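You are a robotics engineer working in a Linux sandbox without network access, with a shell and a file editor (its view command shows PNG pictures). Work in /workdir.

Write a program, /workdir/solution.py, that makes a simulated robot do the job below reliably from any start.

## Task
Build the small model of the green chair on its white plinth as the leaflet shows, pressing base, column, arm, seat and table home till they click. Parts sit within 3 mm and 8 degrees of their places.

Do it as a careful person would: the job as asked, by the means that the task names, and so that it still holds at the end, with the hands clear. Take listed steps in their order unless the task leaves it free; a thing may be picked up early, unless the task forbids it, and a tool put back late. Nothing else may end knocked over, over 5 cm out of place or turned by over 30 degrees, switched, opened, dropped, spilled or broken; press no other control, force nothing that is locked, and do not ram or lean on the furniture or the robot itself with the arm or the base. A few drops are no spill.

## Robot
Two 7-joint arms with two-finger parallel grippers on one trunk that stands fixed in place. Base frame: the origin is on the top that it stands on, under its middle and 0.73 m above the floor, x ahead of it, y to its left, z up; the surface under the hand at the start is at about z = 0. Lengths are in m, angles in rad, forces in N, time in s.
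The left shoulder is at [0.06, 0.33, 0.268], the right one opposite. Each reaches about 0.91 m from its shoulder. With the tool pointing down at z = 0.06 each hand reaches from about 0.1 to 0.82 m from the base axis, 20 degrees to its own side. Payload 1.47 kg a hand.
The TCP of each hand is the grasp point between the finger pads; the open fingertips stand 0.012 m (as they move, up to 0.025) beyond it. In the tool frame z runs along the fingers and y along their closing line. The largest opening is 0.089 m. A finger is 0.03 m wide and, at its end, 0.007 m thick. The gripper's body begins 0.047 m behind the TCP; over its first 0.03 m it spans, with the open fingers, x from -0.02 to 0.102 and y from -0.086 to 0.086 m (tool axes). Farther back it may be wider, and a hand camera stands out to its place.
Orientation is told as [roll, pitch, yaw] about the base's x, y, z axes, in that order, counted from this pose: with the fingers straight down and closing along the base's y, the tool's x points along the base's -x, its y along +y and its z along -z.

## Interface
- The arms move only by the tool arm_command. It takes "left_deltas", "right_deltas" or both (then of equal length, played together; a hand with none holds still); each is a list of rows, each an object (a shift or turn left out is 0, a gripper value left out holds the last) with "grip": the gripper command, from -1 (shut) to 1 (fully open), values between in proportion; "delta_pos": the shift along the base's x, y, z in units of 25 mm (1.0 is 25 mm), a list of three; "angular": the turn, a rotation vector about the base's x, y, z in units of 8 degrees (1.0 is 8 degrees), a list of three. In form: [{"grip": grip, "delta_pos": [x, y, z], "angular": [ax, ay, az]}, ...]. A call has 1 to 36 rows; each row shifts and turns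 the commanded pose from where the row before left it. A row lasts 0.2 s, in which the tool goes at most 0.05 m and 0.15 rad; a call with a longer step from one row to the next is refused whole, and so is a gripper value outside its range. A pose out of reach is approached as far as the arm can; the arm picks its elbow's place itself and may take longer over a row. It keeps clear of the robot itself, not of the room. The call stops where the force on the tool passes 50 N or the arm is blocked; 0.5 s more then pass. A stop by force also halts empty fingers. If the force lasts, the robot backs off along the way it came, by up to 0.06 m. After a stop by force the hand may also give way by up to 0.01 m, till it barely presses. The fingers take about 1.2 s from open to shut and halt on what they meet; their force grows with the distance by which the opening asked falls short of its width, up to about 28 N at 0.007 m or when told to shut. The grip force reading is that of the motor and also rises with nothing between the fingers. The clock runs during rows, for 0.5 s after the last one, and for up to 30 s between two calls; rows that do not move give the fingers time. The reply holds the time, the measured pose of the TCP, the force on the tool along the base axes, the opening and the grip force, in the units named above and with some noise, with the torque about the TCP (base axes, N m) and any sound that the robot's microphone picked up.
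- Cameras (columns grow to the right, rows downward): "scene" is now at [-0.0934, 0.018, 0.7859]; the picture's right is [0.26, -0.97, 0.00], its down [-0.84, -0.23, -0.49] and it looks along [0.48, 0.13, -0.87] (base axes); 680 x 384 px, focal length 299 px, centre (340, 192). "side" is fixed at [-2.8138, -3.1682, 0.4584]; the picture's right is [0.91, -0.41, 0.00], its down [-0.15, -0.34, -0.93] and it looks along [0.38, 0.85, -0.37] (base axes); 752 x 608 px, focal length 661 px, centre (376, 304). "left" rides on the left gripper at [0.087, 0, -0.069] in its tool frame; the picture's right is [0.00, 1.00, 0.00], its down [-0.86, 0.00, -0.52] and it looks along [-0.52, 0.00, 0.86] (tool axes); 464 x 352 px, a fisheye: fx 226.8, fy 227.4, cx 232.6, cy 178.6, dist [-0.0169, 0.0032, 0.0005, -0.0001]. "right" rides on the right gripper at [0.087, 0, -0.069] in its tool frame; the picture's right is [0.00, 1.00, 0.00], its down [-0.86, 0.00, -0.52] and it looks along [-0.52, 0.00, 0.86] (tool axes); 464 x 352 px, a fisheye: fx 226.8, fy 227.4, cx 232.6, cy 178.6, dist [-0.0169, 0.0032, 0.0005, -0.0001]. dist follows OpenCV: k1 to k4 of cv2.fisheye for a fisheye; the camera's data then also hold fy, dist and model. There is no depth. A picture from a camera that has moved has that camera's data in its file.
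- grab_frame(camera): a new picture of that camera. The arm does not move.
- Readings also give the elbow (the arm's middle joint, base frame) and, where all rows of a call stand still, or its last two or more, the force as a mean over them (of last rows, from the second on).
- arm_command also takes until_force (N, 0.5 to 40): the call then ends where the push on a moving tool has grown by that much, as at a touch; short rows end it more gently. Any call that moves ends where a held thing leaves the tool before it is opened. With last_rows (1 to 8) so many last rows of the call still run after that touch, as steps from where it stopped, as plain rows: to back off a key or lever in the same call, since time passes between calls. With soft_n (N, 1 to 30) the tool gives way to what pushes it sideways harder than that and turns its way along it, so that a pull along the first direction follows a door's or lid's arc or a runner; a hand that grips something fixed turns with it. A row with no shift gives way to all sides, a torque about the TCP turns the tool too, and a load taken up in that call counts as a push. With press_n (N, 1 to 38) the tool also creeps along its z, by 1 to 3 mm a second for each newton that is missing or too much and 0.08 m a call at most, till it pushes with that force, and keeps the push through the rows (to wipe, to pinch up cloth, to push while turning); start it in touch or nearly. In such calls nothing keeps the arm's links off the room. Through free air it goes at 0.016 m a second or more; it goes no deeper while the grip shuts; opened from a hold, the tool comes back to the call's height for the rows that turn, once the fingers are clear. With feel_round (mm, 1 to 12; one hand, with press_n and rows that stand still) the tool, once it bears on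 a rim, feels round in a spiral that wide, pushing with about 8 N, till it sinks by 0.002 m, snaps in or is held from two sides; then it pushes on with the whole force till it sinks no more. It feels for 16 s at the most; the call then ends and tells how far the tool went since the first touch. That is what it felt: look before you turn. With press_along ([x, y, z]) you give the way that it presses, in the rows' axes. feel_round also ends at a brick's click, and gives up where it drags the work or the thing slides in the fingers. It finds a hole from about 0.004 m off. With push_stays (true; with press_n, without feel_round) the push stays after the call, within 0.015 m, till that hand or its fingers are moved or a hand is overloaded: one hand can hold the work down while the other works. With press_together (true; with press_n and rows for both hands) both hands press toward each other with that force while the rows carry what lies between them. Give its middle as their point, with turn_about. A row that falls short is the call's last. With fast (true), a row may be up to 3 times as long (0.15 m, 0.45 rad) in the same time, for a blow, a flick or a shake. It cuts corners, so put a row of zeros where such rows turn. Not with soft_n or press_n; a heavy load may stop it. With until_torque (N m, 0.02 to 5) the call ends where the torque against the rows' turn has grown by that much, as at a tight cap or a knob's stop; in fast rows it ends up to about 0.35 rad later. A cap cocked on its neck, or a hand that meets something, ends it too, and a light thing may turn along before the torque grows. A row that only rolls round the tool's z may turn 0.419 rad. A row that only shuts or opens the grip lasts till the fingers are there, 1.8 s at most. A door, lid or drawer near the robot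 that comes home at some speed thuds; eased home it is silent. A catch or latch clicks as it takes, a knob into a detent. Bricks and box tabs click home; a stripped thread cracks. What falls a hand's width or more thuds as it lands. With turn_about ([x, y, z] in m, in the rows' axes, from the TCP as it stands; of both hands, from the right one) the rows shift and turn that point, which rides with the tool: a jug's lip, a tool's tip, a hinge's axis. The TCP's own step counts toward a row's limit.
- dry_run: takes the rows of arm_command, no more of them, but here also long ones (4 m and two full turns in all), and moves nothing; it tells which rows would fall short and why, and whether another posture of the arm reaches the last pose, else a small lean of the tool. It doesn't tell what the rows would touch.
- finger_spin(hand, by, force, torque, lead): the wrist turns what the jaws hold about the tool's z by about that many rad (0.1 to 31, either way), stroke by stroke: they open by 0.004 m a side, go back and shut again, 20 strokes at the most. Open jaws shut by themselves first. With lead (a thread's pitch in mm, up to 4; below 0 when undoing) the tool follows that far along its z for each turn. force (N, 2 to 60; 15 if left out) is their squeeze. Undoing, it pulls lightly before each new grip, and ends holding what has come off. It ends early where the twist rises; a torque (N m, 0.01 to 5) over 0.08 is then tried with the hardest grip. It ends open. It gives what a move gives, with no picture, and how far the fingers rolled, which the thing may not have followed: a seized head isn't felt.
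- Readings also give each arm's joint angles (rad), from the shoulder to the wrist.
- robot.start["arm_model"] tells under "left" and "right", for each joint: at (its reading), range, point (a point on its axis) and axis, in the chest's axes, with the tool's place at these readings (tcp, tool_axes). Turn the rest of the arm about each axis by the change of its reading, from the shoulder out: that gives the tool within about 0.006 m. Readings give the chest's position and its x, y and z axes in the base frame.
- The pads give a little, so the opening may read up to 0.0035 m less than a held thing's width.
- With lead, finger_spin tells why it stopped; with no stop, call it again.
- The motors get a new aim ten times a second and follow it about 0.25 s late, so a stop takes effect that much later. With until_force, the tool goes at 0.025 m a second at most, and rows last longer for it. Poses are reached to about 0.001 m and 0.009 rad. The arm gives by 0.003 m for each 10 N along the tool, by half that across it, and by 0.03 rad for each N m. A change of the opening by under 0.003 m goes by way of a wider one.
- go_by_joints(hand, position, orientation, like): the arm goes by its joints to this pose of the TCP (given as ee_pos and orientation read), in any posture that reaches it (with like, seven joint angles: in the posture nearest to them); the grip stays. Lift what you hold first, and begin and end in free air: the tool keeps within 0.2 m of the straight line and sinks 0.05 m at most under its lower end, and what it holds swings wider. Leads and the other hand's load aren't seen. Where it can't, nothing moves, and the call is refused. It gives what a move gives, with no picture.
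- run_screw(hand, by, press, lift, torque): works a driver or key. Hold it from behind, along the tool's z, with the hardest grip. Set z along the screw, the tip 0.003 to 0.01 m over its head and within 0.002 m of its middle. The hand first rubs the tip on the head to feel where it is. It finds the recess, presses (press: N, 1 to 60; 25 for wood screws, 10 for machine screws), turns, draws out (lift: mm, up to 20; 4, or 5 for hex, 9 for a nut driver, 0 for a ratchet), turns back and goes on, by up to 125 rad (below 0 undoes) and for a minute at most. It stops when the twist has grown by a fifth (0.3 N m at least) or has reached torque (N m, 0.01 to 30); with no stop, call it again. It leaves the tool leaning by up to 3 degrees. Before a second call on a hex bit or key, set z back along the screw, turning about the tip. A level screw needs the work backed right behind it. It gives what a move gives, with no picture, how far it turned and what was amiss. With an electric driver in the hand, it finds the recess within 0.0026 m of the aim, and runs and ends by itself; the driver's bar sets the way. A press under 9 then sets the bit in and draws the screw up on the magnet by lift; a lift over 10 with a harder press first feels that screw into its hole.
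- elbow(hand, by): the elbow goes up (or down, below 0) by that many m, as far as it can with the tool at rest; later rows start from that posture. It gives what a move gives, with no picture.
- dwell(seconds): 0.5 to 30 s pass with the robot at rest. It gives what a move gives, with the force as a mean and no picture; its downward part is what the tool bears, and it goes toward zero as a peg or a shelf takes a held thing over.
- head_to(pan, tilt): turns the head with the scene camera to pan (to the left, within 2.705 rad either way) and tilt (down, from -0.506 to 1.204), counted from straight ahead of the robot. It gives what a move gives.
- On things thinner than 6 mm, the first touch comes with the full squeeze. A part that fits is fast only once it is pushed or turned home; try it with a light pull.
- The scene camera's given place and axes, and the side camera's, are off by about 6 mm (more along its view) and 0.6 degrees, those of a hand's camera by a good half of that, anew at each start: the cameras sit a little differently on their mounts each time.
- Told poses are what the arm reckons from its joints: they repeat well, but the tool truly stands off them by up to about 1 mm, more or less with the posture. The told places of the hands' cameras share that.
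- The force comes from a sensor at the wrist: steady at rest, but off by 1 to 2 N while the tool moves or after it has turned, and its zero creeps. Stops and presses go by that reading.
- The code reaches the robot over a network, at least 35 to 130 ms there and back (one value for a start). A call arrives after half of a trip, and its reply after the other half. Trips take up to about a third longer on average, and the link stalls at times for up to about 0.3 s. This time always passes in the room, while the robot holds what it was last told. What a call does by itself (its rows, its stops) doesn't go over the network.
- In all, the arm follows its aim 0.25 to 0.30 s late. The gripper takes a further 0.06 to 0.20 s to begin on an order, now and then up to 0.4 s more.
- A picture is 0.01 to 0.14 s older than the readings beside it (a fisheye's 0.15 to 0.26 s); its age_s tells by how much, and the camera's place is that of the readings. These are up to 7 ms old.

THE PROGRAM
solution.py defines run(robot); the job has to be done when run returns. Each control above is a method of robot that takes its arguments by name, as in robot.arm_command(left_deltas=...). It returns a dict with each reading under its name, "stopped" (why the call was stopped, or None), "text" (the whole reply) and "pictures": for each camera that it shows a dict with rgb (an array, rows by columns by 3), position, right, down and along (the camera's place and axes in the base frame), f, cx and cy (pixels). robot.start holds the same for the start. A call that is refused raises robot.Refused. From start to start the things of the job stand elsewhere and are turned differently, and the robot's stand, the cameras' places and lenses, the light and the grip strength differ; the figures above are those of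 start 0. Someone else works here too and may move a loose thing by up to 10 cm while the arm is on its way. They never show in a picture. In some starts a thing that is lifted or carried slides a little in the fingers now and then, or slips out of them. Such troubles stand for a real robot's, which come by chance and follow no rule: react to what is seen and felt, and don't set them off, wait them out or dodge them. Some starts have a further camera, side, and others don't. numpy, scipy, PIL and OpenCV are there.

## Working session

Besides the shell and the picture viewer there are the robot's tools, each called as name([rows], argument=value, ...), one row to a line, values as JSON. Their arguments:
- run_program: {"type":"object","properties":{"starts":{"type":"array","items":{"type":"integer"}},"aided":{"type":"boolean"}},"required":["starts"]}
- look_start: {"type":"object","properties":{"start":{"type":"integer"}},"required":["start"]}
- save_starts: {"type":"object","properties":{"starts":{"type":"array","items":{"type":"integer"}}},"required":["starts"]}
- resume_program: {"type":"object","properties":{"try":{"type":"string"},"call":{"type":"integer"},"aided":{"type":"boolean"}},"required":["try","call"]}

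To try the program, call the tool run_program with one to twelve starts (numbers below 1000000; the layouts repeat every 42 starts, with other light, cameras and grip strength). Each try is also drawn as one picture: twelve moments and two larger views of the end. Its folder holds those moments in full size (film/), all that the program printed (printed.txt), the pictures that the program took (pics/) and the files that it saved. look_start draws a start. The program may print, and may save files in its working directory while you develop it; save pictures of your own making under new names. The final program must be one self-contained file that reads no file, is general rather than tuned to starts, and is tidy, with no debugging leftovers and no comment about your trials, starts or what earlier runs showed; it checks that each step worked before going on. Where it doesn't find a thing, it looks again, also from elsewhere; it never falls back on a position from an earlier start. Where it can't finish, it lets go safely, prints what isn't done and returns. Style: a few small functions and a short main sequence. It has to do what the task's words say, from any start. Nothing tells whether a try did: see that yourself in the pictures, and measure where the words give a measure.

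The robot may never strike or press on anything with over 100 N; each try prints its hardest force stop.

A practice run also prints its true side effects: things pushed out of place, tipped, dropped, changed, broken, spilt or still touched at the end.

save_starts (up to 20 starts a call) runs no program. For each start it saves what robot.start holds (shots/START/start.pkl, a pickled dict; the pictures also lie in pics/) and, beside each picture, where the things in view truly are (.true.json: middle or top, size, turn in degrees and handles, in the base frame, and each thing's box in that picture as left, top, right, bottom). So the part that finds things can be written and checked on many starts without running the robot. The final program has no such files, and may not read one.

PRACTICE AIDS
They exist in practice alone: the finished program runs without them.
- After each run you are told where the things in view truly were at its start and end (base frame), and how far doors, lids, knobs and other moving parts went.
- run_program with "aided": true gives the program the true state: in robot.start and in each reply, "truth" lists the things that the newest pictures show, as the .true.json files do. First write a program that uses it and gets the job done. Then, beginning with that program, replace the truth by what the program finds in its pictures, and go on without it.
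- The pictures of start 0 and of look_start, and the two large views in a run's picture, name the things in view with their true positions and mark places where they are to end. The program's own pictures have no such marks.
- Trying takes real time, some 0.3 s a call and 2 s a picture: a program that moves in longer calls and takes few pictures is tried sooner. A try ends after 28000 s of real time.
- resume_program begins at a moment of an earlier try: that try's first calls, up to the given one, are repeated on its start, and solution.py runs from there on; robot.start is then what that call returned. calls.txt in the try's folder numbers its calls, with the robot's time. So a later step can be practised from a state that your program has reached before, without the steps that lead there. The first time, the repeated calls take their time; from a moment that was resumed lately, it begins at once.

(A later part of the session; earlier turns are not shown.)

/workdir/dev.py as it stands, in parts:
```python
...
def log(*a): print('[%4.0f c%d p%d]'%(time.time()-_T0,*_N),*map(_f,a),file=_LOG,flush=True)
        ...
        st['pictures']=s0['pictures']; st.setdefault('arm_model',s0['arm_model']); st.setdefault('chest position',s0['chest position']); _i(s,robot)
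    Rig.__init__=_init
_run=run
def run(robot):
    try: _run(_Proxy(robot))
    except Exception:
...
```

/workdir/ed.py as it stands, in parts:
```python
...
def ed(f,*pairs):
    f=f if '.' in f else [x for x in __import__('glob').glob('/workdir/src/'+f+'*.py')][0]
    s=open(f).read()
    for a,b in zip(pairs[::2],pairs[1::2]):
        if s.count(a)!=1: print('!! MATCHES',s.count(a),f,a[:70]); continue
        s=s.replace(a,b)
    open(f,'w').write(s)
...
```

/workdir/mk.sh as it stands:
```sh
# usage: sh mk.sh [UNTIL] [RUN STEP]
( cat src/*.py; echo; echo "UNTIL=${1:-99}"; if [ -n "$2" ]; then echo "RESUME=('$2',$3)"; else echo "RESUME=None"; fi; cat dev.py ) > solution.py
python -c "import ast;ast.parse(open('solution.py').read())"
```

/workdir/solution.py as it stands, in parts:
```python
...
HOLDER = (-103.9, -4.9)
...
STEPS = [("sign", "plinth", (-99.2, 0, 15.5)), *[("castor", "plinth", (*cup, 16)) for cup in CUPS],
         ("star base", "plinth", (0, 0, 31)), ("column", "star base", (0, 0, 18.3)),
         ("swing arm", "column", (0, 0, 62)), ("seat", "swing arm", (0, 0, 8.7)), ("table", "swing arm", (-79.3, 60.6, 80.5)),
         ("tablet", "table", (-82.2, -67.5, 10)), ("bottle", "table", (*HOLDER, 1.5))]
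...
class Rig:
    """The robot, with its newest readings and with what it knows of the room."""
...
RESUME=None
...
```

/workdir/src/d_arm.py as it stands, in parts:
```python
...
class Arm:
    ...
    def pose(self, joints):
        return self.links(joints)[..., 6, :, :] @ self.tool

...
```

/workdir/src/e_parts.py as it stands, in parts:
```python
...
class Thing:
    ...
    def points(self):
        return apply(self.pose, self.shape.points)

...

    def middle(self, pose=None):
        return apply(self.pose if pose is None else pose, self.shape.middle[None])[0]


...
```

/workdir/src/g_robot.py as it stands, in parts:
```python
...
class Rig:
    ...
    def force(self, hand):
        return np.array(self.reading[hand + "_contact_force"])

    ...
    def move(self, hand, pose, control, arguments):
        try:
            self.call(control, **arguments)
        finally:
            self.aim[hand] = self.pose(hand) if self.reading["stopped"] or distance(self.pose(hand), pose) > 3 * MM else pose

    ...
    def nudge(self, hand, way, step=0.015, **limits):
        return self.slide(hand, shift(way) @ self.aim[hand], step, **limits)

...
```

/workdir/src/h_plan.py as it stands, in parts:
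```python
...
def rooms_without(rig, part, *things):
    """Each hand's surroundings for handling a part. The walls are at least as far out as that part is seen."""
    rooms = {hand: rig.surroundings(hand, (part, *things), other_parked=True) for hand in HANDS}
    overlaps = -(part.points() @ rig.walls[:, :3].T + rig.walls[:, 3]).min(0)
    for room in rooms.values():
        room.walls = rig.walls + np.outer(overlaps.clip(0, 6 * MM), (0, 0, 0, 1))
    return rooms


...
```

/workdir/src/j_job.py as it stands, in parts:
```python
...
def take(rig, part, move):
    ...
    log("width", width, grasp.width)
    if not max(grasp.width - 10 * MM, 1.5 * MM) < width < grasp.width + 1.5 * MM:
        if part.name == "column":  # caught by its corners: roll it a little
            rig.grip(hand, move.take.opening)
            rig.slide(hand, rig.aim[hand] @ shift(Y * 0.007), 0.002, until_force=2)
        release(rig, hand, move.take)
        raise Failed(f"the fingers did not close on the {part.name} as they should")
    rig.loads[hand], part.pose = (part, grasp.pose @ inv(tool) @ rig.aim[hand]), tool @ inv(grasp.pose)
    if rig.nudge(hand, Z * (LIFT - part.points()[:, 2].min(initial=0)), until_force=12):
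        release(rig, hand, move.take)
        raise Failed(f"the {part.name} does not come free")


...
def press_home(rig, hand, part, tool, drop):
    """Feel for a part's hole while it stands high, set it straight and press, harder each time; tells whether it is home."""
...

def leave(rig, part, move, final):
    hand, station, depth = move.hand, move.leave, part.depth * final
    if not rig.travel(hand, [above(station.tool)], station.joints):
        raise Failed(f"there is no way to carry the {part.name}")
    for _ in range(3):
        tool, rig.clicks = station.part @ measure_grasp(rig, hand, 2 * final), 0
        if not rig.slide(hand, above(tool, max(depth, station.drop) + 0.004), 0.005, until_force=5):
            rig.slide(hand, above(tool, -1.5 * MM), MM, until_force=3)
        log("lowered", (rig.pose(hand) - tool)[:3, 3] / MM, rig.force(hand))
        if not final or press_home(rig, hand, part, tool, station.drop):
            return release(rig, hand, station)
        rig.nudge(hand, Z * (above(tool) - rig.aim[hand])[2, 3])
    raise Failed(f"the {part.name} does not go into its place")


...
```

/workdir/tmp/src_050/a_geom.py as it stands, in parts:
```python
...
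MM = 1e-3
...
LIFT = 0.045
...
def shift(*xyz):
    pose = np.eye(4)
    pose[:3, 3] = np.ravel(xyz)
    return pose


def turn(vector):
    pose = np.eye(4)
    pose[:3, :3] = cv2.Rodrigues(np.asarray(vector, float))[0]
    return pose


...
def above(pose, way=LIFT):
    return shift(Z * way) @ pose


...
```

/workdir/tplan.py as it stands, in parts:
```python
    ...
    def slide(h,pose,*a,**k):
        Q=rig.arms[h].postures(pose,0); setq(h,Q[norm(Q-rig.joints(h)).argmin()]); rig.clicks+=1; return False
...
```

```bash
cd /workdir && cat ed.py && cat > tmp/e.py <<'EOF'
from ed import *
ed('j','''def leave(rig, part, move, final):''','''def tap_in(rig, hand, part, tool, drop):
    """Find a part's hole by light touches in a spiral, as the table bears no pressing; tells whether it is in."""
    for k in range(1, 18):
        height = (rig.pose(hand) - tool)[2, 3]
        if height - max(drop, 0) < part.depth / 3.6:
            return True
        spot = shift(turn(Z * 2.4 * k)[:3, 0] * 0.6 * MM * np.sqrt(k)) @ tool
        rig.slide(hand, above(spot, height + 0.004))
        rig.slide(hand, spot, 0.7 * MM, until_force=2)
        log("felt", k, (rig.pose(hand) - tool)[:3, 3] / MM, rig.force(hand))
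    return False


def leave(rig, part, move, final):''',
'''    hand, station, depth = move.hand, move.leave, part.depth * final
''','''    hand, station, depth = move.hand, move.leave, part.depth * final
    settle = tap_in if part.name in ("tablet", "bottle") else press_home
''',
'if not final or press_home(rig','if not final or settle(rig',
'''    if rig.nudge(hand, Z * (LIFT - part.points()[:, 2].min(initial=0)), until_force=12):
''','''    planes = np.r_[rig.walls - (0, 0, 0, 0.005), [(0, 0, 1, 0)]]
    if rig.nudge(hand, Z * LIFT + part.overlaps(planes) @ planes[:, :3], until_force=12):
''')
ed('h','''    overlaps = -(part.points() @ rig.walls[:, :3].T + rig.walls[:, 3]).min(0)
''','','overlaps.clip(0, 6 * MM)','part.overlaps(rig.walls).clip(0, 6 * MM)')
ed('e','''    def middle(self, pose=None):''','''    def overlaps(self, planes):
        """How far it reaches beyond each of some planes."""
        return -(self.points() @ planes[:, :3].T + planes[:, 3]).min(0, initial=0)

    def middle(self, pose=None):''')
EOF
PYTHONPATH=. python tmp/e.py && sh mk.sh 99 050_start32 11 && echo ok
```

```text
import sys
def ed(f,*pairs):
    f=f if '.' in f else [x for x in __import__('glob').glob('/workdir/src/'+f+'*.py')][0]
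    s=open(f).read()
    for a,b in zip(pairs[::2],pairs[1::2]):
        if s.count(a)!=1: print('!! MATCHES',s.count(a),f,a[:70]); continue
        s=s.replace(a,b)
    open(f,'w').write(s)
def cut(f,a,b,new):
    f=f if '.' in f else __import__('glob').glob('/workdir/src/'+f+'*.py')[0]
    s=open(f).read(); i=s.index(a); j=s.index(b,i) if b else len(s); open(f,'w').write(s[:i]+new+s[j:])
ok
```

```bash
cd /workdir && grep -n "tap_in\|overlaps" src/*.py | head; grep -n "^RESUME\|^UNTIL" solution.py; grep "=== STEP 11" runs/050_start32/log.txt; sed -n '1085,1089p' runs/050_start32/calls.txt | cut -c1-150
```

```text
src/e_parts.py:79:    def overlaps(self, planes):
src/h_plan.py:73:        room.walls = rig.walls + np.outer(part.overlaps(rig.walls).clip(0, 6 * MM), (0, 0, 0, 1))
src/j_job.py:44:    if rig.nudge(hand, Z * LIFT + part.overlaps(planes) @ planes[:, :3], until_force=12):
src/j_job.py:89:def tap_in(rig, hand, part, tool, drop):
src/j_job.py:104:    settle = tap_in if part.name in ("tablet", "bottle") else press_home
1875:UNTIL=99
1876:RESUME=('050_start32',11)
[2066 c1087 p208] === STEP 11 tablet cpu 348.4
1085 2137.0 s go_by_joints
1086 2138.1 s dwell
1087 2138.2 s grab_frame
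1088 2139.8 s go_by_joints
1089 2142.7 s go_by_joints
```

```bash
cd /workdir && cat >> solution.py <<'EOF'
STEPS[11]=("tablet","table",(-82.2+1.2,-67.5,10)); STEPS[12]=("bottle","table",(HOLDER[0]+1.2,HOLDER[1]-1.2,1.5))
EOF
```

```text
(no output)
```

resume_program(try="050_start32", call=1087, aided=true)

```text
start 32: the program ran to its end; ended at 3996 s after 791 calls; force stops 0; side effects: none; picture: runs/051_start32/film.png
truly, at the start (base frame, m): model castor middle [0.27, 0.152, 0.008], turned -93.0 degrees; model castor middle [0.174, 0.1, 0.011], turned 118.0 degrees; model castor middle [0.137, 0.056, 0.011], turned 28.0 degrees; model castor middle [0.284, 0.008, 0.011], turned -118.0 degrees; model castor middle [0.184, -0.004, 0.008], turned 31.0 degrees; model tablet middle [0.276, -0.086, 0.03], turned -90.0 degrees; model bottle middle [0.174, -0.205, 0.023], turned -55.0 degrees; model sign middle [0.228, -0.086, 0.027], turned -90.0 degrees; model star base middle [0.439, -0.153, 0.022], turned -91.0 degrees; model column middle [0.287, 0.423, 0.051], turned -82.0 degrees; model swing arm middle [0.232, 0.279, 0.055], turned 90.0 degrees; model seat middle [0.408, 0.246, 0.07], turned -173.0 degrees; model table middle [0.272, -0.215, 0.027], turned -90.0 degrees; board marker middle [0.342, -0.339, 0.071], turned -90.0 degrees; model table rest middle [0.274, -0.168, 0.014], turned -90.0 degrees; lamp post middle [0.434, -0.401, 0.097], turned -90.0 degrees
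truly, at the end (base frame, m): model castor middle [0.337, 0.303, 0.023], turned -27.0 degrees; model castor middle [0.564, 0.359, 0.008], turned -15.0 degrees; model tablet middle [0.276, -0.086, 0.03], turned -90.0 degrees; model bottle middle [0.174, -0.205, 0.023], turned -55.0 degrees; model sign middle [0.308, 0.105, 0.031], turned -90.0 degrees; model star base middle [0.287, 0.141, 0.098], turned -76.0 degrees; model column middle [0.261, 0.119, 0.087], turned -155.0 degrees; model swing arm middle [0.18, 0.118, 0.101], turned 25.0 degrees; model seat middle [0.186, 0.07, 0.069], turned 24.0 degrees; model table middle [0.1, 0.179, 0.07], turned 23.0 degrees; lamp post middle [0.434, -0.401, 0.097], turned -90.0 degrees
truly, parts that move: display table bottle holder slides from 0 (shut) to 86 (open) mm: 0 at the start, 0 to 0 on the way, 0 at the end
Trying again, as no hand can grasp the castor.
Trying again, as something is in the way to the castor.
Trying again, as no hand can grasp the castor.
Trying again, as no hand can grasp the castor.
Trying again, as no hand can grasp the castor.
Trying again, as no hand can grasp the castor.
Trying again, as no hand can grasp the castor.
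Trying again, as no hand can grasp the castor.
Trying again, as no hand can grasp the castor.
Stopped, as the castor does not sit in its place. Not built in: castor, castor, castor, castor, castor, tablet, bottle
```

```bash
cd /workdir && grep -vE "no route|refused" runs/051_start32/log.txt | cut -c1-170 | head -30
```

```text
[1398 c11 p2] check 0.8664 [0.4, -0.8, -1.2] t0/0
[1398 c11 p2] sits? sign [0.412, -0.048, -0.71] 0.2871
[1406 c15 p3]   stem 0.4425 [[-3.0, 7.0, 0.0]]
[1417 c22 p5]   stem 0.1107 [[4.0, 4.5, 0.0]]
[1423 c26 p6]   stem 0.04485 [[-0.0, 7.0, 0.0]]
[1429 c30 p7]   stem 0.02793 [[-6.5, 2.5, 0.0]]
[1435 c35 p8]   stem 0.04195 [[1.5, 2.0, 0.0]]
[1446 c40 p9]   stem 0.1672 [[5.5, 1.5, 0.0]]
[1454 c46 p11]   stem 0.1634 [[0.5, -6.5, 0.0]]
[1454 c46 p11] === STEP 1 castor cpu 9.213
[1482 c65 p15] castor 0.4304 0.6587 <[439.0, 23.3, 24.8] [-102.4, 8.3, 71.5]> 0.4276 0.6496 <[428.8, 30.7, 31.5] [86.2, 117.6, 13.7]>
[1806 c65 p15] FAILED no hand can grasp the castor 
[1833 c84 p19] castor 0.5359 0.6847 <[432.8, 35.5, 28.3] [16.5, -140.7, 99.0]> 0.5359 0.653 <[431.9, 31.5, 32.7] [118.5, 95.2, -19.3]>
[1851 c84 p19] move castor False 6.572 left take 0.6084 30° leave 0.9551 15° 0 <[-19.5, 9.7, 15.6] [107.1, 35.7, 61.8]> <[392.4, -112.2, 8.1] [88.4, 36.3, -58.4]>
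[1864 c91 p20] pregrasp 0.7023 [-3.4, -1.7, -1.4] t90/0
[1867 c94 p20] width 0.0168 0.022
[1870 c95 p20] heard pop
[1874 c98 p21] in hand 0.3412 0.4343 <[0.5, 0.3, 0.4] [0.0, -0.7, 1.2]>
[1874 c98 p21]    vs truth [0.5, -2.1, 0.8] t89/31
[1876 c99 p21] lowered [0.411, -0.1, 5.548] [-0.1, -0.6, 0.5]
[1894 c116 p25] castor 0.4922 0.6247 <[391.1, -125.3, 16.0] [-27.4, 132.9, 31.0]> 0.4961 0.6181 <[390.0, -126.0, 14.0] [-18.1, 118.8, 40.5]>
[1918 c137 p29] castor 0.4589 0.5615 <[352.7, 57.2, 20.0] [-65.9, -40.3, 84.1]> 0.4476 0.5407 <[349.9, 51.3, 23.6] [45.8, -114.4, -112.3]>
[1948 c137 p29] move castor False 5.525 left take 1.272 45° leave 1.28 30° 0 <[1.4, 0.0, 38.4] [173.9, -0.0, -46.6]> <[458.0, -76.8, 0.0] [-0.0, -0.0, -111.1]>
[1969 c145 p30] pregrasp 0.2903 [0.9, 1.4, -3.7] t16/0
[1971 c146 p30] met at <[-0.5, -0.9, -17.2] [-0.1, -0.0, 0.0]>
[1994 c163 p34] castor 0.3514 0.7426 <[350.3, 60.6, 21.6] [58.5, -44.1, -48.0]> 0.3514 0.6796 <[344.1, 54.7, 16.4] [-7.0, -15.8, -96.5]>
[1994 c163 p34] FAILED something is in the way to the castor 
[2024 c185 p38] castor 0.345 0.8178 <[351.7, 59.2, 21.7] [-60.7, -64.1, 107.5]> 0.3312 0.8246 <[352.6, 56.0, 23.1] [58.8, -70.7, -68.3]>
[2380 c185 p38] FAILED no hand can grasp the castor 
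[2429 c209 p42] castor 0.3953 0.7467 <[350.3, 60.0, 21.8] [-49.1, -77.7, 117.1]> 0.3859 0.7446 <[351.4, 58.9, 22.2] [-66.5, -70.5, 114.4]>
```

```bash
cd /workdir && python - <<'EOF'
from ed import *
ed('/workdir/dev.py','''    Rig.__init__=_init
''','''    Rig.__init__=_init
    def review(rig,names,_r=review):
        if not ('castor' in names and RESUME[1]>=6): _r(rig,names)
''')
EOF
sh mk.sh 99 050_start32 11 && cat >> solution.py <<'EOF'
STEPS[11]=("tablet","table",(-82.2+1.2,-67.5,10)); STEPS[12]=("bottle","table",(HOLDER[0]+1.2,HOLDER[1]-1.2,1.5))
EOF
```

```text
(no output)
```

resume_program(try="050_start32", call=1087, aided=true)

```text
start 32: the program ran to its end; ended at 2369 s after 127 calls; force stops 0; side effects: none; picture: runs/052_start32/film.png
truly, at the start (base frame, m): model castor middle [0.27, 0.152, 0.008], turned -93.0 degrees; model castor middle [0.174, 0.1, 0.011], turned 118.0 degrees; model castor middle [0.137, 0.056, 0.011], turned 28.0 degrees; model castor middle [0.284, 0.008, 0.011], turned -118.0 degrees; model castor middle [0.184, -0.004, 0.008], turned 31.0 degrees; model tablet middle [0.276, -0.086, 0.03], turned -90.0 degrees; model bottle middle [0.174, -0.205, 0.023], turned -55.0 degrees; model sign middle [0.228, -0.086, 0.027], turned -90.0 degrees; model star base middle [0.439, -0.153, 0.022], turned -91.0 degrees; model column middle [0.287, 0.423, 0.051], turned -82.0 degrees; model swing arm middle [0.232, 0.279, 0.055], turned 90.0 degrees; model seat middle [0.408, 0.246, 0.07], turned -173.0 degrees; model table middle [0.272, -0.215, 0.027], turned -90.0 degrees; board marker middle [0.342, -0.339, 0.071], turned -90.0 degrees; model table rest middle [0.274, -0.168, 0.014], turned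 -90.0 degrees; lamp post middle [0.434, -0.401, 0.097], turned -90.0 degrees
truly, at the end (base frame, m): model tablet middle [0.248, 0.096, 0.219], turned -89.0 degrees; model bottle middle [0.226, 0.16, 0.217], turned -98.0 degrees; model sign middle [0.31, 0.104, 0.031], turned -90.0 degrees; model star base middle [0.403, 0.109, 0.054], turned 54.0 degrees; model swing arm middle [0.37, 0.133, 0.155], turned -90.0 degrees; model seat middle [0.414, 0.104, 0.18], turned -90.0 degrees; model table middle [0.276, 0.111, 0.2], turned -90.0 degrees; lamp post middle [0.434, -0.401, 0.097], turned -90.0 degrees
The model is built.
```

```bash
cd /workdir && grep -E "STEP|lowered|felt|heard|sits|FAILED" runs/052_start32/log.txt | cut -c1-130 | head -40
```

```text
[   1 c0 p0] === STEP 11 tablet cpu 1.671
[  71 c36 p7] lowered [0.176, -0.49, 6.764] [-0.3, -0.2, 2.0]
[  74 c38 p7] felt 1 [-0.524, 0.51, 6.864] [0.0, 0.3, 1.6]
[  78 c40 p7] felt 2 [0.076, -1.39, 7.264] [-0.4, 0.0, 1.4]
[  81 c42 p7] felt 3 [0.876, 1.51, 7.264] [0.3, 0.2, 0.7]
[  85 c44 p7] felt 4 [-1.424, -0.19, 1.664] [-0.5, 0.4, 1.2]
[  96 c53 p9] sits? tablet [-1.694, -1.589, -0.467] 0.4313
[  96 c53 p9] === STEP 12 bottle cpu 7.867
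[ 158 c89 p15] lowered [-0.079, 0.045, 13.394] [-0.4, 0.4, 0.8]
[ 164 c91 p15] felt 1 [-0.379, 0.645, 4.194] [0.0, 0.3, 0.8]
[ 172 c99 p17] sits? bottle [-1.397, 0.437, 1.652] 0.183
[ 189 c111 p19] sits? sign [0.231, 0.003, -0.882] 0.5547
[ 199 c120 p21] sits? tablet [-1.122, -1.31, -0.56] 0.5401
[ 205 c126 p23] sits? bottle [-0.868, -0.084, 0.04] 0.7511
```

```bash
cd /workdir && sh mk.sh 99 050_start29 4
```

```text
(no output)
```

resume_program(try="050_start29", call=307, aided=true)

```text
start 29: the program ran to its end; ended at 2077 s after 803 calls; force stops 0; side effects: none; picture: runs/053_start29/film.png
truly, at the start (base frame, m): model castor middle [0.136, -0.094, 0.011], turned -97.0 degrees; model castor middle [0.277, 0.477, 0.011], turned -87.0 degrees; model castor middle [0.173, -0.032, 0.011], turned -38.0 degrees; model castor middle [0.203, 0.03, 0.011], turned -25.0 degrees; model castor middle [0.143, 0.179, 0.011], turned 150.0 degrees; model tablet middle [0.276, -0.086, 0.03], turned -90.0 degrees; model bottle middle [0.145, 0.006, 0.023], turned -30.0 degrees; model sign middle [0.228, -0.086, 0.027], turned -90.0 degrees; model star base middle [0.438, -0.15, 0.022], turned -89.0 degrees; model column middle [0.324, 0.419, 0.051], turned -90.0 degrees; model swing arm middle [0.198, 0.228, 0.014], turned -164.0 degrees; model seat middle [0.429, 0.339, 0.077], turned -90.0 degrees; model table middle [0.272, -0.216, 0.027], turned -90.0 degrees; model parts board middle [0.362, 0.349, 0.014], turned -90.0 degrees; leaflet middle [0.635, 0.104, 0.133], turned -90.0 degrees; model table rest middle [0.274, -0.169, 0.014], turned -90.0 degrees
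truly, at the end (base frame, m): model castor middle [0.344, 0.151, 0.027], turned -169.0 degrees; model tablet middle [0.248, 0.099, 0.219], turned -90.0 degrees; model bottle middle [0.226, 0.161, 0.217], turned 173.0 degrees; model sign middle [0.31, 0.105, 0.031], turned -91.0 degrees; model star base middle [0.417, 0.104, 0.054], turned -90.0 degrees; model swing arm middle [0.37, 0.133, 0.155], turned -90.0 degrees; model seat middle [0.414, 0.104, 0.18], turned -91.0 degrees; model table middle [0.276, 0.112, 0.2], turned -90.0 degrees; lamp post middle [0.434, -0.401, 0.097], turned -90.0 degrees
truly, parts that move: display table bottle holder slides from 0 (shut) to 86 (open) mm: 0 at the start, 0 to 0 on the way, 0 at the end
Trying again, as no hand can grasp the castor.
Trying again, as the fingers did not close on the castor as they should.
Trying again, as no hand can grasp the castor.
Trying again, as the castor had to be searched for.
Trying again, as the column has moved.
Trying again, as there is no way to carry the swing arm.
Trying again, as there is no way to carry the bottle.
The model is built.
```

```bash
cd /workdir; grep -E "STEP|FAILED|move |no route|dragged|END" runs/053_start29/log.txt | sed -E 's/, / /g' | cut -c1-190 | head -50
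```

```text
[ 319 c0 p0] === STEP 4 castor cpu 1.553
[ 337 c12 p3] FAILED no hand can grasp the castor 
[ 366 c30 p7] move castor True 1.035 right take 0.7286 0° leave 0.01608 0° -0.002 <[7.0 0.0 31.0] [0.0 180.0 0.0]> <[345.5 56.5 16.0] [-0.0 -0.0 -15.2]>
[ 406 c57 p10] === STEP 5 castor cpu 12.57
[ 426 c72 p13] move castor True 2.529 right take 0.8972 35° leave -0.2581 10° -0.002 <[-3.0 0.0 42.4] [-0.0 -170.0 -0.0]> <[434.8 27.1 16.0] [-0.0 0.0 119.8]>
[ 449 c85 p14] FAILED the fingers did not close on the castor as they should 
[ 475 c100 p17] FAILED no hand can grasp the castor 
[ 604 c163 p37] FAILED the castor had to be searched for 
[ 701 c185 p43] move column False 3.627 left take 0.9967 10° leave 1.563 10° 0 <[3.2 0.0 91.2] [179.3 -0.0 -15.7]> <[278.0 363.2 12.0] [0.0 0.0 -3.3]>
[ 872 c236 p51] move castor True 5.211 left take 2.557 30° leave 0.2026 30° -0.002 <[21.6 0.0 32.5] [173.9 -0.0 -46.6]> <[434.8 27.1 16.0] [-0.0 -0.0 -120.2]>
[ 985 c299 p62] === STEP 6 star base cpu 149.3
[1007 c311 p65] move star base True 0.01618 left take 3.816e-05 0° leave 0.01614 0° 0 <[0.0 0.0 59.5] [179.0 18.8 0.0]> <[410.4 103.2 31.0] [-0.0 -0.0 -72.2]>
[1062 c343 p71] === STEP 7 column cpu 156.7
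[1089 c359 p74] move column True 0.1027 right take 0.07118 11° leave 0.03157 10° 0 <[3.2 0.0 91.2] [-0.0 -170.0 -0.0]> <[409.3 105.0 49.0] [-0.0 0.0 89.8]>
[1100 c366 p75] FAILED the column has moved 
[1124 c380 p78] move column True 0.9684 left take 0.937 10° leave 0.03142 10° 0 <[3.2 0.0 91.2] [179.3 -0.0 -15.7]> <[409.3 105.0 49.0] [-0.0 -0.0 -0.2]>
[1190 c416 p84] === STEP 8 swing arm cpu 172.8
[1211 c432 p87] move swing arm True 2.412 left take 1.196 31° leave 1.216 61° 0 <[-38.0 5.6 14.8] [49.5 126.9 70.8]> <[409.5 104.9 111.2] [-0.0 -0.0 -0.2]>
[1246 c459 p88] FAILED there is no way to carry the swing arm 
[1262 c473 p91] move swing arm True 3.134 left take 2.187 45° leave 0.7227 45° 0 <[-33.8 5.0 20.5] [48.9 146.7 60.7]> <[409.5 104.9 111.2] [-0.0 -0.0 -0.2]>
[1302 c508 p97] === STEP 9 seat cpu 183.9
[1319 c522 p100] move seat True 0.2562 left take 0.1598 17° leave 0.09642 18° 0 <[76.8 0.0 116.1] [-117.7 -117.7 18.3]> <[409.4 103.6 119.3] [-0.0 -0.0 -0.2]>
[1368 c557 p106] === STEP 10 table cpu 192.5
[1381 c569 p109] move table True 1.513 left take 0.6565 45° leave 0.7458 45° 0 <[-99.9 -4.9 29.9] [-0.0 -135.0 -0.0]> <[329.8 164.9 190.2] [-0.0 -0.0 -0.2]>
[1417 c603 p115] === STEP 11 tablet cpu 197.6
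[1431 c617 p118] move tablet True 0.09827 left take 0.08547 15° leave 0.0128 15° -0.002 <[0.0 -4.3 43.9] [-119.3 119.3 15.7]> <[248.4 98.4 200.9] [-0.0 -0.0 -0.2]>
[1471 c655 p124] === STEP 12 bottle cpu 203.1
[1494 c673 p127] move bottle True 1.018 right take 0.7723 9° leave 0.2461 10° -0.002 <[3.2 0.0 40.2] [-0.0 -170.0 -0.0]> <[227.2 161.1 192.1] [-0.0 0.0 164.8]>
[1514 c688 p128] no route right [-0.391 0.461 1.67 2.51 -0.517 0.902 -2.417] [1.131 0.142 0.208 1.744 -0.213 1.271 1.667]
[1521 c692 p128] FAILED there is no way to carry the bottle 
[1547 c716 p131] move bottle True 1.303 right take 1.033 8° leave 0.2701 10° -0.002 <[3.2 0.0 40.2] [179.3 -0.0 -15.7]> <[227.2 161.1 192.1] [0.0 -0.0 -165.2]>
[1634 c803 p143] END cpu 230.6
```

```bash
cd /workdir && sh mk.sh && cp -r src tmp/src_054
```

```text
(no output)
```

run_program(starts=[38,41,49,50,52,81,84], aided=true)

```text
start 38: the program ran to its end; ended at 1702 s after 906 calls; force stops 0; side effects: none; picture: runs/054_start38/film.png
truly, at the start (base frame, m): model castor middle [0.188, -0.024, 0.011], turned -143.0 degrees; model castor middle [0.204, 0.133, 0.011], turned 176.0 degrees; model castor middle [0.153, -0.155, 0.011], turned 107.0 degrees; model castor middle [0.153, -0.039, 0.011], turned -172.0 degrees; model castor middle [0.337, 0.225, 0.011], turned 45.0 degrees; model tablet middle [0.276, -0.086, 0.03], turned -90.0 degrees; model bottle middle [0.358, -0.05, 0.009], turned -17.0 degrees; model sign middle [0.228, -0.086, 0.027], turned -90.0 degrees; model star base middle [0.439, -0.147, 0.022], turned -89.0 degrees; model column middle [0.248, 0.444, 0.051], turned -94.0 degrees; model swing arm middle [0.111, 0.2, 0.043], turned 53.0 degrees; model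 seat middle [0.347, 0.356, 0.077], turned -94.0 degrees; model table middle [0.272, -0.215, 0.027], turned -90.0 degrees; model table rest middle [0.274, -0.168, 0.014], turned -90.0 degrees; model parts board middle [0.28, 0.371, 0.014], turned -94.0 degrees; leaflet middle [0.635, 0.104, 0.133], turned -90.0 degrees
truly, at the end (base frame, m): model castor middle [0.433, 0.18, 0.027], turned 143.0 degrees; model tablet middle [0.247, 0.097, 0.219], turned -90.0 degrees; model bottle middle [0.226, 0.161, 0.217], turned 38.0 degrees; model sign middle [0.31, 0.104, 0.031], turned -90.0 degrees; model star base middle [0.403, 0.109, 0.054], turned 54.0 degrees; model swing arm middle [0.37, 0.133, 0.155], turned -90.0 degrees; model seat middle [0.414, 0.104, 0.18], turned -91.0 degrees; model table middle [0.276, 0.111, 0.2], turned -90.0 degrees; lamp post middle [0.434, -0.401, 0.097], turned -90.0 degrees
truly, parts that move: display table bottle holder slides from 0 (shut) to 86 (open) mm: 0 at the start, 0 to 0 on the way, 0 at the end
Trying again, as the fingers did not close on the column as they should.
Trying again, as the fingers did not close on the column as they should.
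The model is built.

start 41: the program ran to its end; ended at 1793 s after 919 calls; force stops 0; side effects: none; picture: runs/054_start41/film.png
truly, at the start (base frame, m): model castor middle [0.225, 0.261, 0.024], turned 43.0 degrees; model castor middle [0.28, 0.352, 0.011], turned -144.0 degrees; model castor middle [0.205, 0.345, 0.024], turned -157.0 degrees; model castor middle [0.169, 0.501, 0.011], turned -11.0 degrees; model castor middle [0.185, 0.168, 0.011], turned -54.0 degrees; model tablet middle [0.276, 0.114, 0.03], turned -90.0 degrees; model bottle middle [0.406, -0.07, 0.023], turned 85.0 degrees; model sign middle [0.228, 0.114, 0.027], turned -90.0 degrees; model star base middle [0.434, 0.059, 0.022], turned -87.0 degrees; model column middle [0.317, 0.634, 0.051], turned -88.0 degrees; model swing arm middle [0.267, 0.51, 0.055], turned 120.0 degrees; model seat middle [0.521, 0.635, 0.061], turned -85.0 degrees; model table middle [0.272, -0.015, 0.027], turned -90.0 degrees; lamp post middle [0.434, -0.201, 0.097], turned -90.0 degrees; board marker middle [0.342, -0.139, 0.071], turned -90.0 degrees; model parts board middle [0.357, 0.565, 0.014], turned -88.0 degrees
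truly, at the end (base frame, m): model castor middle [0.433, 0.381, 0.027], turned -156.0 degrees; model castor middle [0.344, 0.351, 0.027], turned -153.0 degrees; model castor middle [0.488, 0.304, 0.027], turned -160.0 degrees; model tablet middle [0.248, 0.298, 0.219], turned -90.0 degrees; model bottle middle [0.226, 0.362, 0.217], turned -126.0 degrees; model sign middle [0.309, 0.305, 0.031], turned -90.0 degrees; model star base middle [0.403, 0.3, 0.054], turned 126.0 degrees; model column middle [0.409, 0.304, 0.089], turned 0.0 degrees; model swing arm middle [0.37, 0.333, 0.155], turned -90.0 degrees; model seat middle [0.414, 0.304, 0.18], turned -90.0 degrees; model table middle [0.276, 0.313, 0.2], turned -90.0 degrees; leaflet middle [0.59, -0.521, 0.2], turned -90.0 degrees
truly, parts that move: display table bottle holder slides from 0 (shut) to 86 (open) mm: 0 at the start, 0 to 0 on the way, 0 at the end
Trying again, as there is no way to carry the seat.
Trying again, as the fingers did not close on the seat as they should.
The model is built.

start 49: the program ran to its end; ended at 1972 s after 1047 calls; force stops 0; side effects: none; picture: runs/054_start49/film.png
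truly, at the start (base frame, m): model castor middle [0.195, 0.176, 0.011], turned -162.0 degrees; model castor middle [0.149, 0.136, 0.011], turned -76.0 degrees; model castor middle [0.276, 0.126, 0.011], turned -51.0 degrees; model castor middle [0.225, 0.027, 0.025], turned -138.0 degrees; model castor middle [0.365, -0.021, 0.011], turned 177.0 degrees; model tablet middle [0.276, -0.086, 0.03], turned -90.0 degrees; model bottle middle [0.192, -0.106, 0.023], turned -14.0 degrees; model sign middle [0.228, -0.086, 0.027], turned -90.0 degrees; model star base middle [0.439, -0.178, 0.022], turned -88.0 degrees; model column middle [0.306, 0.42, 0.051], turned -92.0 degrees; model swing arm middle [0.223, 0.4, 0.055], turned -36.0 degrees; model seat middle [0.409, 0.337, 0.077], turned -92.0 degrees; model table middle [0.272, -0.215, 0.027], turned -90.0 degrees; leaflet middle [0.633, 0.027, 0.133], turned -90.0 degrees; model parts board middle [0.341, 0.349, 0.014], turned -92.0 degrees; castor strip middle [0.225, 0.114, 0.007], turned -91.0 degrees
truly, at the end (base frame, m): model castor middle [0.345, 0.151, 0.027], turned -140.0 degrees; model tablet middle [0.248, 0.097, 0.219], turned -90.0 degrees; model bottle middle [0.226, 0.161, 0.217], turned 11.0 degrees; model sign middle [0.31, 0.104, 0.031], turned -90.0 degrees; model star base middle [0.411, 0.097, 0.054], turned -162.0 degrees; model swing arm middle [0.37, 0.133, 0.155], turned -90.0 degrees; model seat middle [0.414, 0.104, 0.18], turned -90.0 degrees; model table middle [0.276, 0.112, 0.2], turned -90.0 degrees; lamp post middle [0.434, -0.401, 0.097], turned -90.0 degrees
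truly, parts that move: display table bottle holder slides from 0 (shut) to 86 (open) mm: 0 at the start, 0 to 0 on the way, 0 at the end
Trying again, as the sign slipped out of the fingers.
Trying again, as the castor slipped out of the fingers.
Trying again, as the castor had to be searched for.
Trying again, as the tablet slipped out of the fingers.
The model is built.

start 50: the program ran to its end; ended at 1614 s after 869 calls; force stops 0; side effects: none; picture: runs/054_start50/film.png
truly, at the start (base frame, m): model castor middle [0.239, 0.148, 0.025], turned 10.0 degrees; model castor middle [0.279, 0.001, 0.023], turned -113.0 degrees; model castor middle [0.196, -0.02, 0.011], turned 1.0 degrees; model castor middle [0.396, 0.225, 0.011], turned 92.0 degrees; model castor middle [0.172, -0.115, 0.011], turned 131.0 degrees; model tablet middle [0.276, -0.086, 0.03], turned -90.0 degrees; model bottle middle [0.189, 0.08, 0.009], turned 179.0 degrees; model sign middle [0.228, -0.086, 0.027], turned -90.0 degrees; model star base middle [0.439, -0.114, 0.022], turned -88.0 degrees; model column middle [0.324, 0.419, 0.051], turned -90.0 degrees; model swing arm middle [0.119, 0.122, 0.043], turned 84.0 degrees; model seat middle [0.459, 0.402, 0.07], turned -172.0 degrees; model table middle [0.272, -0.215, 0.027], turned -90.0 degrees; model parts board middle [0.361, 0.349, 0.014], turned -90.0 degrees; model table rest middle [0.274, -0.168, 0.014], turned -90.0 degrees; leaflet middle [0.635, 0.104, 0.133], turned -90.0 degrees
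truly, at the end (base frame, m): model tablet middle [0.249, 0.1, 0.219], turned -90.0 degrees; model bottle middle [0.227, 0.162, 0.217], turned -12.0 degrees; model sign middle [0.31, 0.104, 0.031], turned -91.0 degrees; model star base middle [0.411, 0.111, 0.054], turned -18.0 degrees; model swing arm middle [0.37, 0.134, 0.155], turned -91.0 degrees; model seat middle [0.414, 0.104, 0.18], turned -90.0 degrees; model table middle [0.277, 0.113, 0.2], turned -90.0 degrees; lamp post middle [0.434, -0.401, 0.097], turned -90.0 degrees
truly, parts that move: display table bottle holder slides from 0 (shut) to 86 (open) mm: 0 at the start, 0 to 0 on the way, 0 at the end
The model is built.

start 52: the program ran to its end; ended at 1727 s after 950 calls; force stops 0; side effects: none; picture: runs/054_start52/film.png
truly, at the start (base frame, m): model castor middle [0.186, 0.087, 0.011], turned -77.0 degrees; model castor middle [0.173, 0.253, 0.011], turned -65.0 degrees; model castor middle [0.151, -0.018, 0.011], turned 165.0 degrees; model castor middle [0.145, 0.095, 0.011], turned -154.0 degrees; model castor middle [0.194, 0.159, 0.008], turned -96.0 degrees; model tablet middle [0.266, -0.084, 0.03], turned -89.0 degrees; model bottle middle [0.161, 0.041, 0.023], turned 117.0 degrees; model sign middle [0.218, -0.085, 0.027], turned -89.0 degrees; model star base middle [0.43, -0.126, 0.022], turned -93.0 degrees; model column middle [0.324, 0.419, 0.051], turned -90.0 degrees; model swing arm middle [0.315, 0.226, 0.026], turned 31.0 degrees; model seat middle [0.429, 0.293, 0.073], turned 21.0 degrees; model table middle [0.263, -0.214, 0.027], turned -89.0 degrees; model parts board middle [0.362, 0.349, 0.014], turned -90.0 degrees;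 model table rest middle [0.265, -0.167, 0.014], turned -89.0 degrees; leaflet middle [0.635, 0.104, 0.133], turned -90.0 degrees
truly, at the end (base frame, m): model castor middle [0.344, 0.151, 0.027], turned -6.0 degrees; model castor middle [0.489, 0.104, 0.027], turned 74.0 degrees; model castor middle [0.434, 0.181, 0.027], turned -101.0 degrees; model tablet middle [0.247, 0.097, 0.219], turned -90.0 degrees; model bottle middle [0.226, 0.161, 0.217], turned -30.0 degrees; model sign middle [0.31, 0.104, 0.031], turned -90.0 degrees; model star base middle [0.403, 0.099, 0.054], turned 126.0 degrees; model swing arm middle [0.37, 0.133, 0.155], turned -90.0 degrees; model seat middle [0.414, 0.104, 0.18], turned -90.0 degrees; model table middle [0.276, 0.112, 0.2], turned -90.0 degrees; lamp post middle [0.434, -0.401, 0.097], turned -90.0 degrees
truly, parts that move: display table bottle holder slides from 0 (shut) to 86 (open) mm: 0 at the start, 0 to 0 on the way, 0 at the end
The model is built.

start 81: the program ran to its end; ended at 3966 s after 2042 calls; force stops 0; side effects: none; picture: runs/054_start81/film.png
truly, at the start (base frame, m): model castor middle [0.258, 0.003, 0.023], turned 8.0 degrees; model castor middle [0.197, 0.116, 0.008], turned 176.0 degrees; model castor middle [0.138, -0.106, 0.011], turned -50.0 degrees; model castor middle [0.28, 0.117, 0.011], turned -133.0 degrees; model castor middle [0.158, -0.07, 0.011], turned 62.0 degrees; model tablet middle [0.276, -0.086, 0.03], turned -90.0 degrees; model bottle middle [0.13, 0.148, 0.023], turned 98.0 degrees; model sign middle [0.228, -0.086, 0.027], turned -90.0 degrees; model star base middle [0.437, -0.118, 0.022], turned -84.0 degrees; model column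 middle [0.25, 0.421, 0.051], turned -82.0 degrees; model swing arm middle [0.187, 0.398, 0.055], turned -164.0 degrees; model seat middle [0.401, 0.309, 0.072], turned -117.0 degrees; model table middle [0.248, -0.205, 0.022], turned -15.0 degrees; model table rest middle [0.274, -0.168, 0.014], turned -90.0 degrees; leaflet middle [0.635, 0.104, 0.133], turned -90.0 degrees; castor strip middle [0.239, 0.104, 0.007], turned -90.0 degrees
truly, at the end (base frame, m): model tablet middle [0.248, 0.098, 0.219], turned -90.0 degrees; model bottle middle [0.227, 0.16, 0.217], turned -84.0 degrees; model sign middle [0.31, 0.104, 0.031], turned -90.0 degrees; model star base middle [0.411, 0.111, 0.054], turned -18.0 degrees; model swing arm middle [0.37, 0.133, 0.155], turned -90.0 degrees; model seat middle [0.414, 0.104, 0.18], turned -90.0 degrees; model table middle [0.277, 0.112, 0.2], turned -90.0 degrees; lamp post middle [0.434, -0.401, 0.097], turned -90.0 degrees
truly, parts that move: display table bottle holder slides from 0 (shut) to 86 (open) mm: 0 at the start, 0 to 0 on the way, 0 at the end
Trying again, as the castor slipped out of the fingers.
Trying again, as the castor had to be searched for.
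Trying again, as the castor slipped out of the fingers.
Trying again, as the castor had to be searched for.
Trying again, as the castor has moved.
Trying again, as the castor does not go into its place.
Trying again, as the castor had to be searched for.
Trying again, as the castor had to be searched for.
Trying again, as the castor slipped out of the fingers.
Trying again, as the table slipped out of the fingers.
Trying again, as the castor does not go into its place.
Trying again, as the castor had to be searched for.
Trying again, as the tablet slipped out of the fingers.
The model is built.

start 84: the program ran to its end; ended at 2965 s after 1598 calls; force stops 0; side effects: none; picture: runs/054_start84/film.png
truly, at the start (base frame, m): model castor middle [0.177, 0.325, 0.011], turned -102.0 degrees; model castor middle [0.279, 0.225, 0.011], turned 33.0 degrees; model castor middle [0.163, -0.056, 0.011], turned -21.0 degrees; model castor middle [0.239, 0.105, 0.024], turned 111.0 degrees; model castor middle [0.157, 0.253, 0.011], turned -165.0 degrees; model tablet middle [0.276, -0.086, 0.03], turned -90.0 degrees; model bottle middle [0.224, 0.179, 0.035], turned -9.0 degrees; model sign middle [0.228, -0.086, 0.027], turned -90.0 degrees; model star base middle [0.439, -0.163, 0.022], turned -93.0 degrees; model column middle [0.34, 0.443, 0.051], turned -91.0 degrees; model swing arm middle [0.128, 0.104, 0.043], turned -117.0 degrees; model seat middle [0.444, 0.362, 0.077], turned -91.0 degrees; model table middle [0.272, -0.215, 0.027], turned -90.0 degrees; leaflet middle [0.635, 0.104, 0.133], turned -90.0 degrees; model parts board middle [0.377, 0.372, 0.014], turned -91.0 degrees; castor strip middle [0.239, 0.104, 0.007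], turned -90.0 degrees
truly, at the end (base frame, m): model tablet middle [0.248, 0.099, 0.219], turned -90.0 degrees; model bottle middle [0.226, 0.16, 0.217], turned -62.0 degrees; model sign middle [0.31, 0.104, 0.031], turned -90.0 degrees; model star base middle [0.403, 0.1, 0.054], turned 126.0 degrees; model swing arm middle [0.37, 0.133, 0.155], turned -90.0 degrees; model seat middle [0.414, 0.104, 0.18], turned -90.0 degrees; model table middle [0.276, 0.112, 0.2], turned -90.0 degrees; lamp post middle [0.434, -0.401, 0.097], turned -90.0 degrees
truly, parts that move: display table bottle holder slides from 0 (shut) to 86 (open) mm: 0 at the start, 0 to 0 on the way, 0 at the end
Trying again, as the castor had to be searched for.
Trying again, as the castor had to be searched for.
Trying again, as the castor had to be searched for.
Trying again, as the castor had to be searched for.
Trying again, as the castor slipped out of the fingers.
Trying again, as the castor had to be searched for.
Trying again, as the castor slipped out of the fingers.
Trying again, as the castor had to be searched for.
Trying again, as the castor does not stay in its place.
Trying again, as the castor had to be searched for.
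The model is built.
```

```bash
cd /workdir; for r in 81 84; do echo "--- $r"; sed -n '/=== STEP 1 /,/=== STEP 7/p' runs/054_start$r/log.txt | grep -E "STEP|FAILED|move |dragged|stem|heard" | sed -E 's/, / /g; s/(move [a-z ]+(True|False) [0-9.]+ [a-z]+).*(<[^<]*>)$/\1 \3/; s/^\[ *([0-9]+) c([0-9]+) p([0-9]+)\]/p\3/' | cut -c1-90 | head -75; done
```

```text
--- 81
p37 === STEP 1 castor cpu 84.02
p41 move castor False 10.47 left <[509.1 -256.0 8.1] [-126.0 -2.7 -126.0]>
p47 move castor True 0.98 left <[488.4 104.3 16.0] [-0.0 0.0 29.9]>
p50   stem 1.348 [[-1.5 -2.5 0.0]]
p50 === STEP 2 castor cpu 162.7
p54 move castor True 1.163 right <[433.3 180.4 16.0] [-0.0 -0.0 -120.1]>
p55 FAILED the castor slipped out of the fingers 
p75 FAILED the castor had to be searched for 
p79 move castor False 5.022 left <[538.5 381.1 8.1] [109.0 -31.5 109.0]>
p89 move castor True 0.3016 right <[433.3 180.4 16.0] [-0.0 0.0 59.9]>
p92   stem 1.483 [[-0.0 -0.5 0.0]]
p92 === STEP 3 castor cpu 249.9
p96 move castor True 1.071 right <[343.8 151.5 16.0] [-0.0 0.0 29.9]>
p99   stem 1.204 [[-0.0 1.0 0.0]]
p99 === STEP 4 castor cpu 256.2
p103 move castor False 4.073 right <[534.0 -232.0 1.4] [17.0 -22.1 103.4]>
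p109 move castor True 0.09795 right <[343.7 57.4 16.0] [-0.0 0.0 -30.1]>
p111 FAILED the castor slipped out of the fingers 
p131 FAILED the castor had to be searched for 
p139 move castor False 5.549 right <[192.3 -62.9 1.4] [-20.4 -27.9 -159.0]>
p148 FAILED the castor has moved 
p152 move castor False 8.739 left <[542.3 -247.4 1.4] [0.5 24.2 -2.6]>
p167 move castor True 0.3164 right <[343.7 57.4 16.0] [-0.0 -0.0 -120.1]>
p175 FAILED the castor does not go into its place 
p195 FAILED the castor had to be searched for 
p215 FAILED the castor had to be searched for 
p219 move castor True 1.105 left <[343.7 57.4 16.0] [-0.0 -0.0 -75.1]>
p224 FAILED the castor slipped out of the fingers 
p232 move castor True 0.6801 right <[343.7 57.4 16.0] [-0.0 -0.0 -135.1]>
p237   stem 1.237 [[-0.5 0.5 0.0]]
p237 === STEP 5 castor cpu 591.4
p253 move table False 7.341 left <[510.0 -280.5 0.6] [-0.9 6.4 169.8]>
p257 FAILED the table slipped out of the fingers 
p266 move table False 8.724 left <[516.1 -282.9 0.6] [-1.0 6.4 172.6]>
p275 move castor False 10.91 left <[414.8 -279.1 8.1] [-89.2 64.7 102.9]>
p281 move castor True 3.694 right <[433.1 28.2 16.0] [-0.0 -0.0 -60.1]>
p291 FAILED the castor does not go into its place 
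p311 FAILED the castor had to be searched for 
p315 move castor True 4.803 right <[433.1 28.2 16.0] [-0.0 -0.0 -60.1]>
p323   stem 1.237 [[-0.0 -0.5 0.0]]
p326   stem 1.146 [[-1.5 -2.0 0.0]]
p327   stem 1.26 [[0.5 -1.0 0.0]]
p328   stem 1.32 [[-1.0 -0.5 0.0]]
p329   stem 1.349 [[-0.0 -0.5 0.0]]
p330   stem 1.202 [[-0.0 -0.5 0.0]]
p330 === STEP 6 star base cpu 801.3
p333 move star base True 0.01785 left <[408.4 104.4 31.0] [-0.0 -0.0 -72.1]>
p337 heard snap
p339 === STEP 7 column cpu 807.2
--- 84
p37 === STEP 1 castor cpu 109.5
p65 FAILED the castor had to be searched for 
p98 FAILED the castor had to be searched for 
p102 move castor True 0.5753 left <[489.7 102.6 16.0] [-0.0 -0.0 29.9]>
p106   stem 1.412 [[-1.0 3.0 0.0]]
p106 === STEP 2 castor cpu 267.3
p110 move castor True 0.1624 right <[434.6 178.8 16.0] [0.0 -0.0 -120.1]>
p114   stem 1.311 [[-0.5 -0.0 0.0]]
p114 === STEP 3 castor cpu 277.3
p140 FAILED the castor had to be searched for 
p144 move castor True 1.271 right <[345.1 149.9 16.0] [-0.0 -0.0 29.9]>
p147   stem 1.232 [[-1.5 -0.0 0.0]]
p147 === STEP 4 castor cpu 352.8
p151 move castor True 0.916 right <[344.9 55.8 16.0] [0.0 -0.0 -30.1]>
p155   stem 1.327 [[-1.5 0.5 0.0]]
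p155 === STEP 5 castor cpu 358.8
p176 FAILED the castor had to be searched for 
p189 move castor True 5.183 right <[434.3 26.6 16.0] [0.0 -0.0 -60.1]>
p194 FAILED the castor slipped out of the fingers 
p214 FAILED the castor had to be searched for 
p217 move table False 4.442 right <[510.1 -286.7 0.6] [1.5 -6.6 -179.7]>
p226 move castor True 1.172 right <[434.3 26.6 16.0] [0.0 -0.0 -60.1]>
p230 FAILED the castor slipped out of the fingers 
p250 FAILED the castor had to be searched for 
p254 move castor True 3.764 left <[434.3 26.6 16.0] [0.0 -0.0 -75.1]>
p261   stem 1.043 [[-4.5 1.0 0.0]]
p263   stem 0.3901 [[-3.5 2.0 0.0]]
p263 FAILED the castor does not stay in its place 
p283 FAILED the castor had to be searched for 
p287 move castor True 0.5179 left <[434.3 26.6 16.0] [0.0 -0.0 -60.1]>
p290   stem 1.25 [[0.5 1.5 0.0]]
p293   stem 1.33 [[-1.0 2.0 0.0]]
p294   stem 1.409 [[0.5 2.5 0.0]]
p295   stem 1.049 [[-0.5 -0.5 0.0]]
p296   stem 1.06 [[0.5 -0.5 0.0]]
p297   stem 1.15 [[0.5 2.5 0.0]]
p297 === STEP 6 star base cpu 645.7
p300 move star base True 0.01637 left <[409.7 102.7 31.0] [-0.0 -0.0 71.9]>
p304 heard snap
p306 === STEP 7 column cpu 651.8
```

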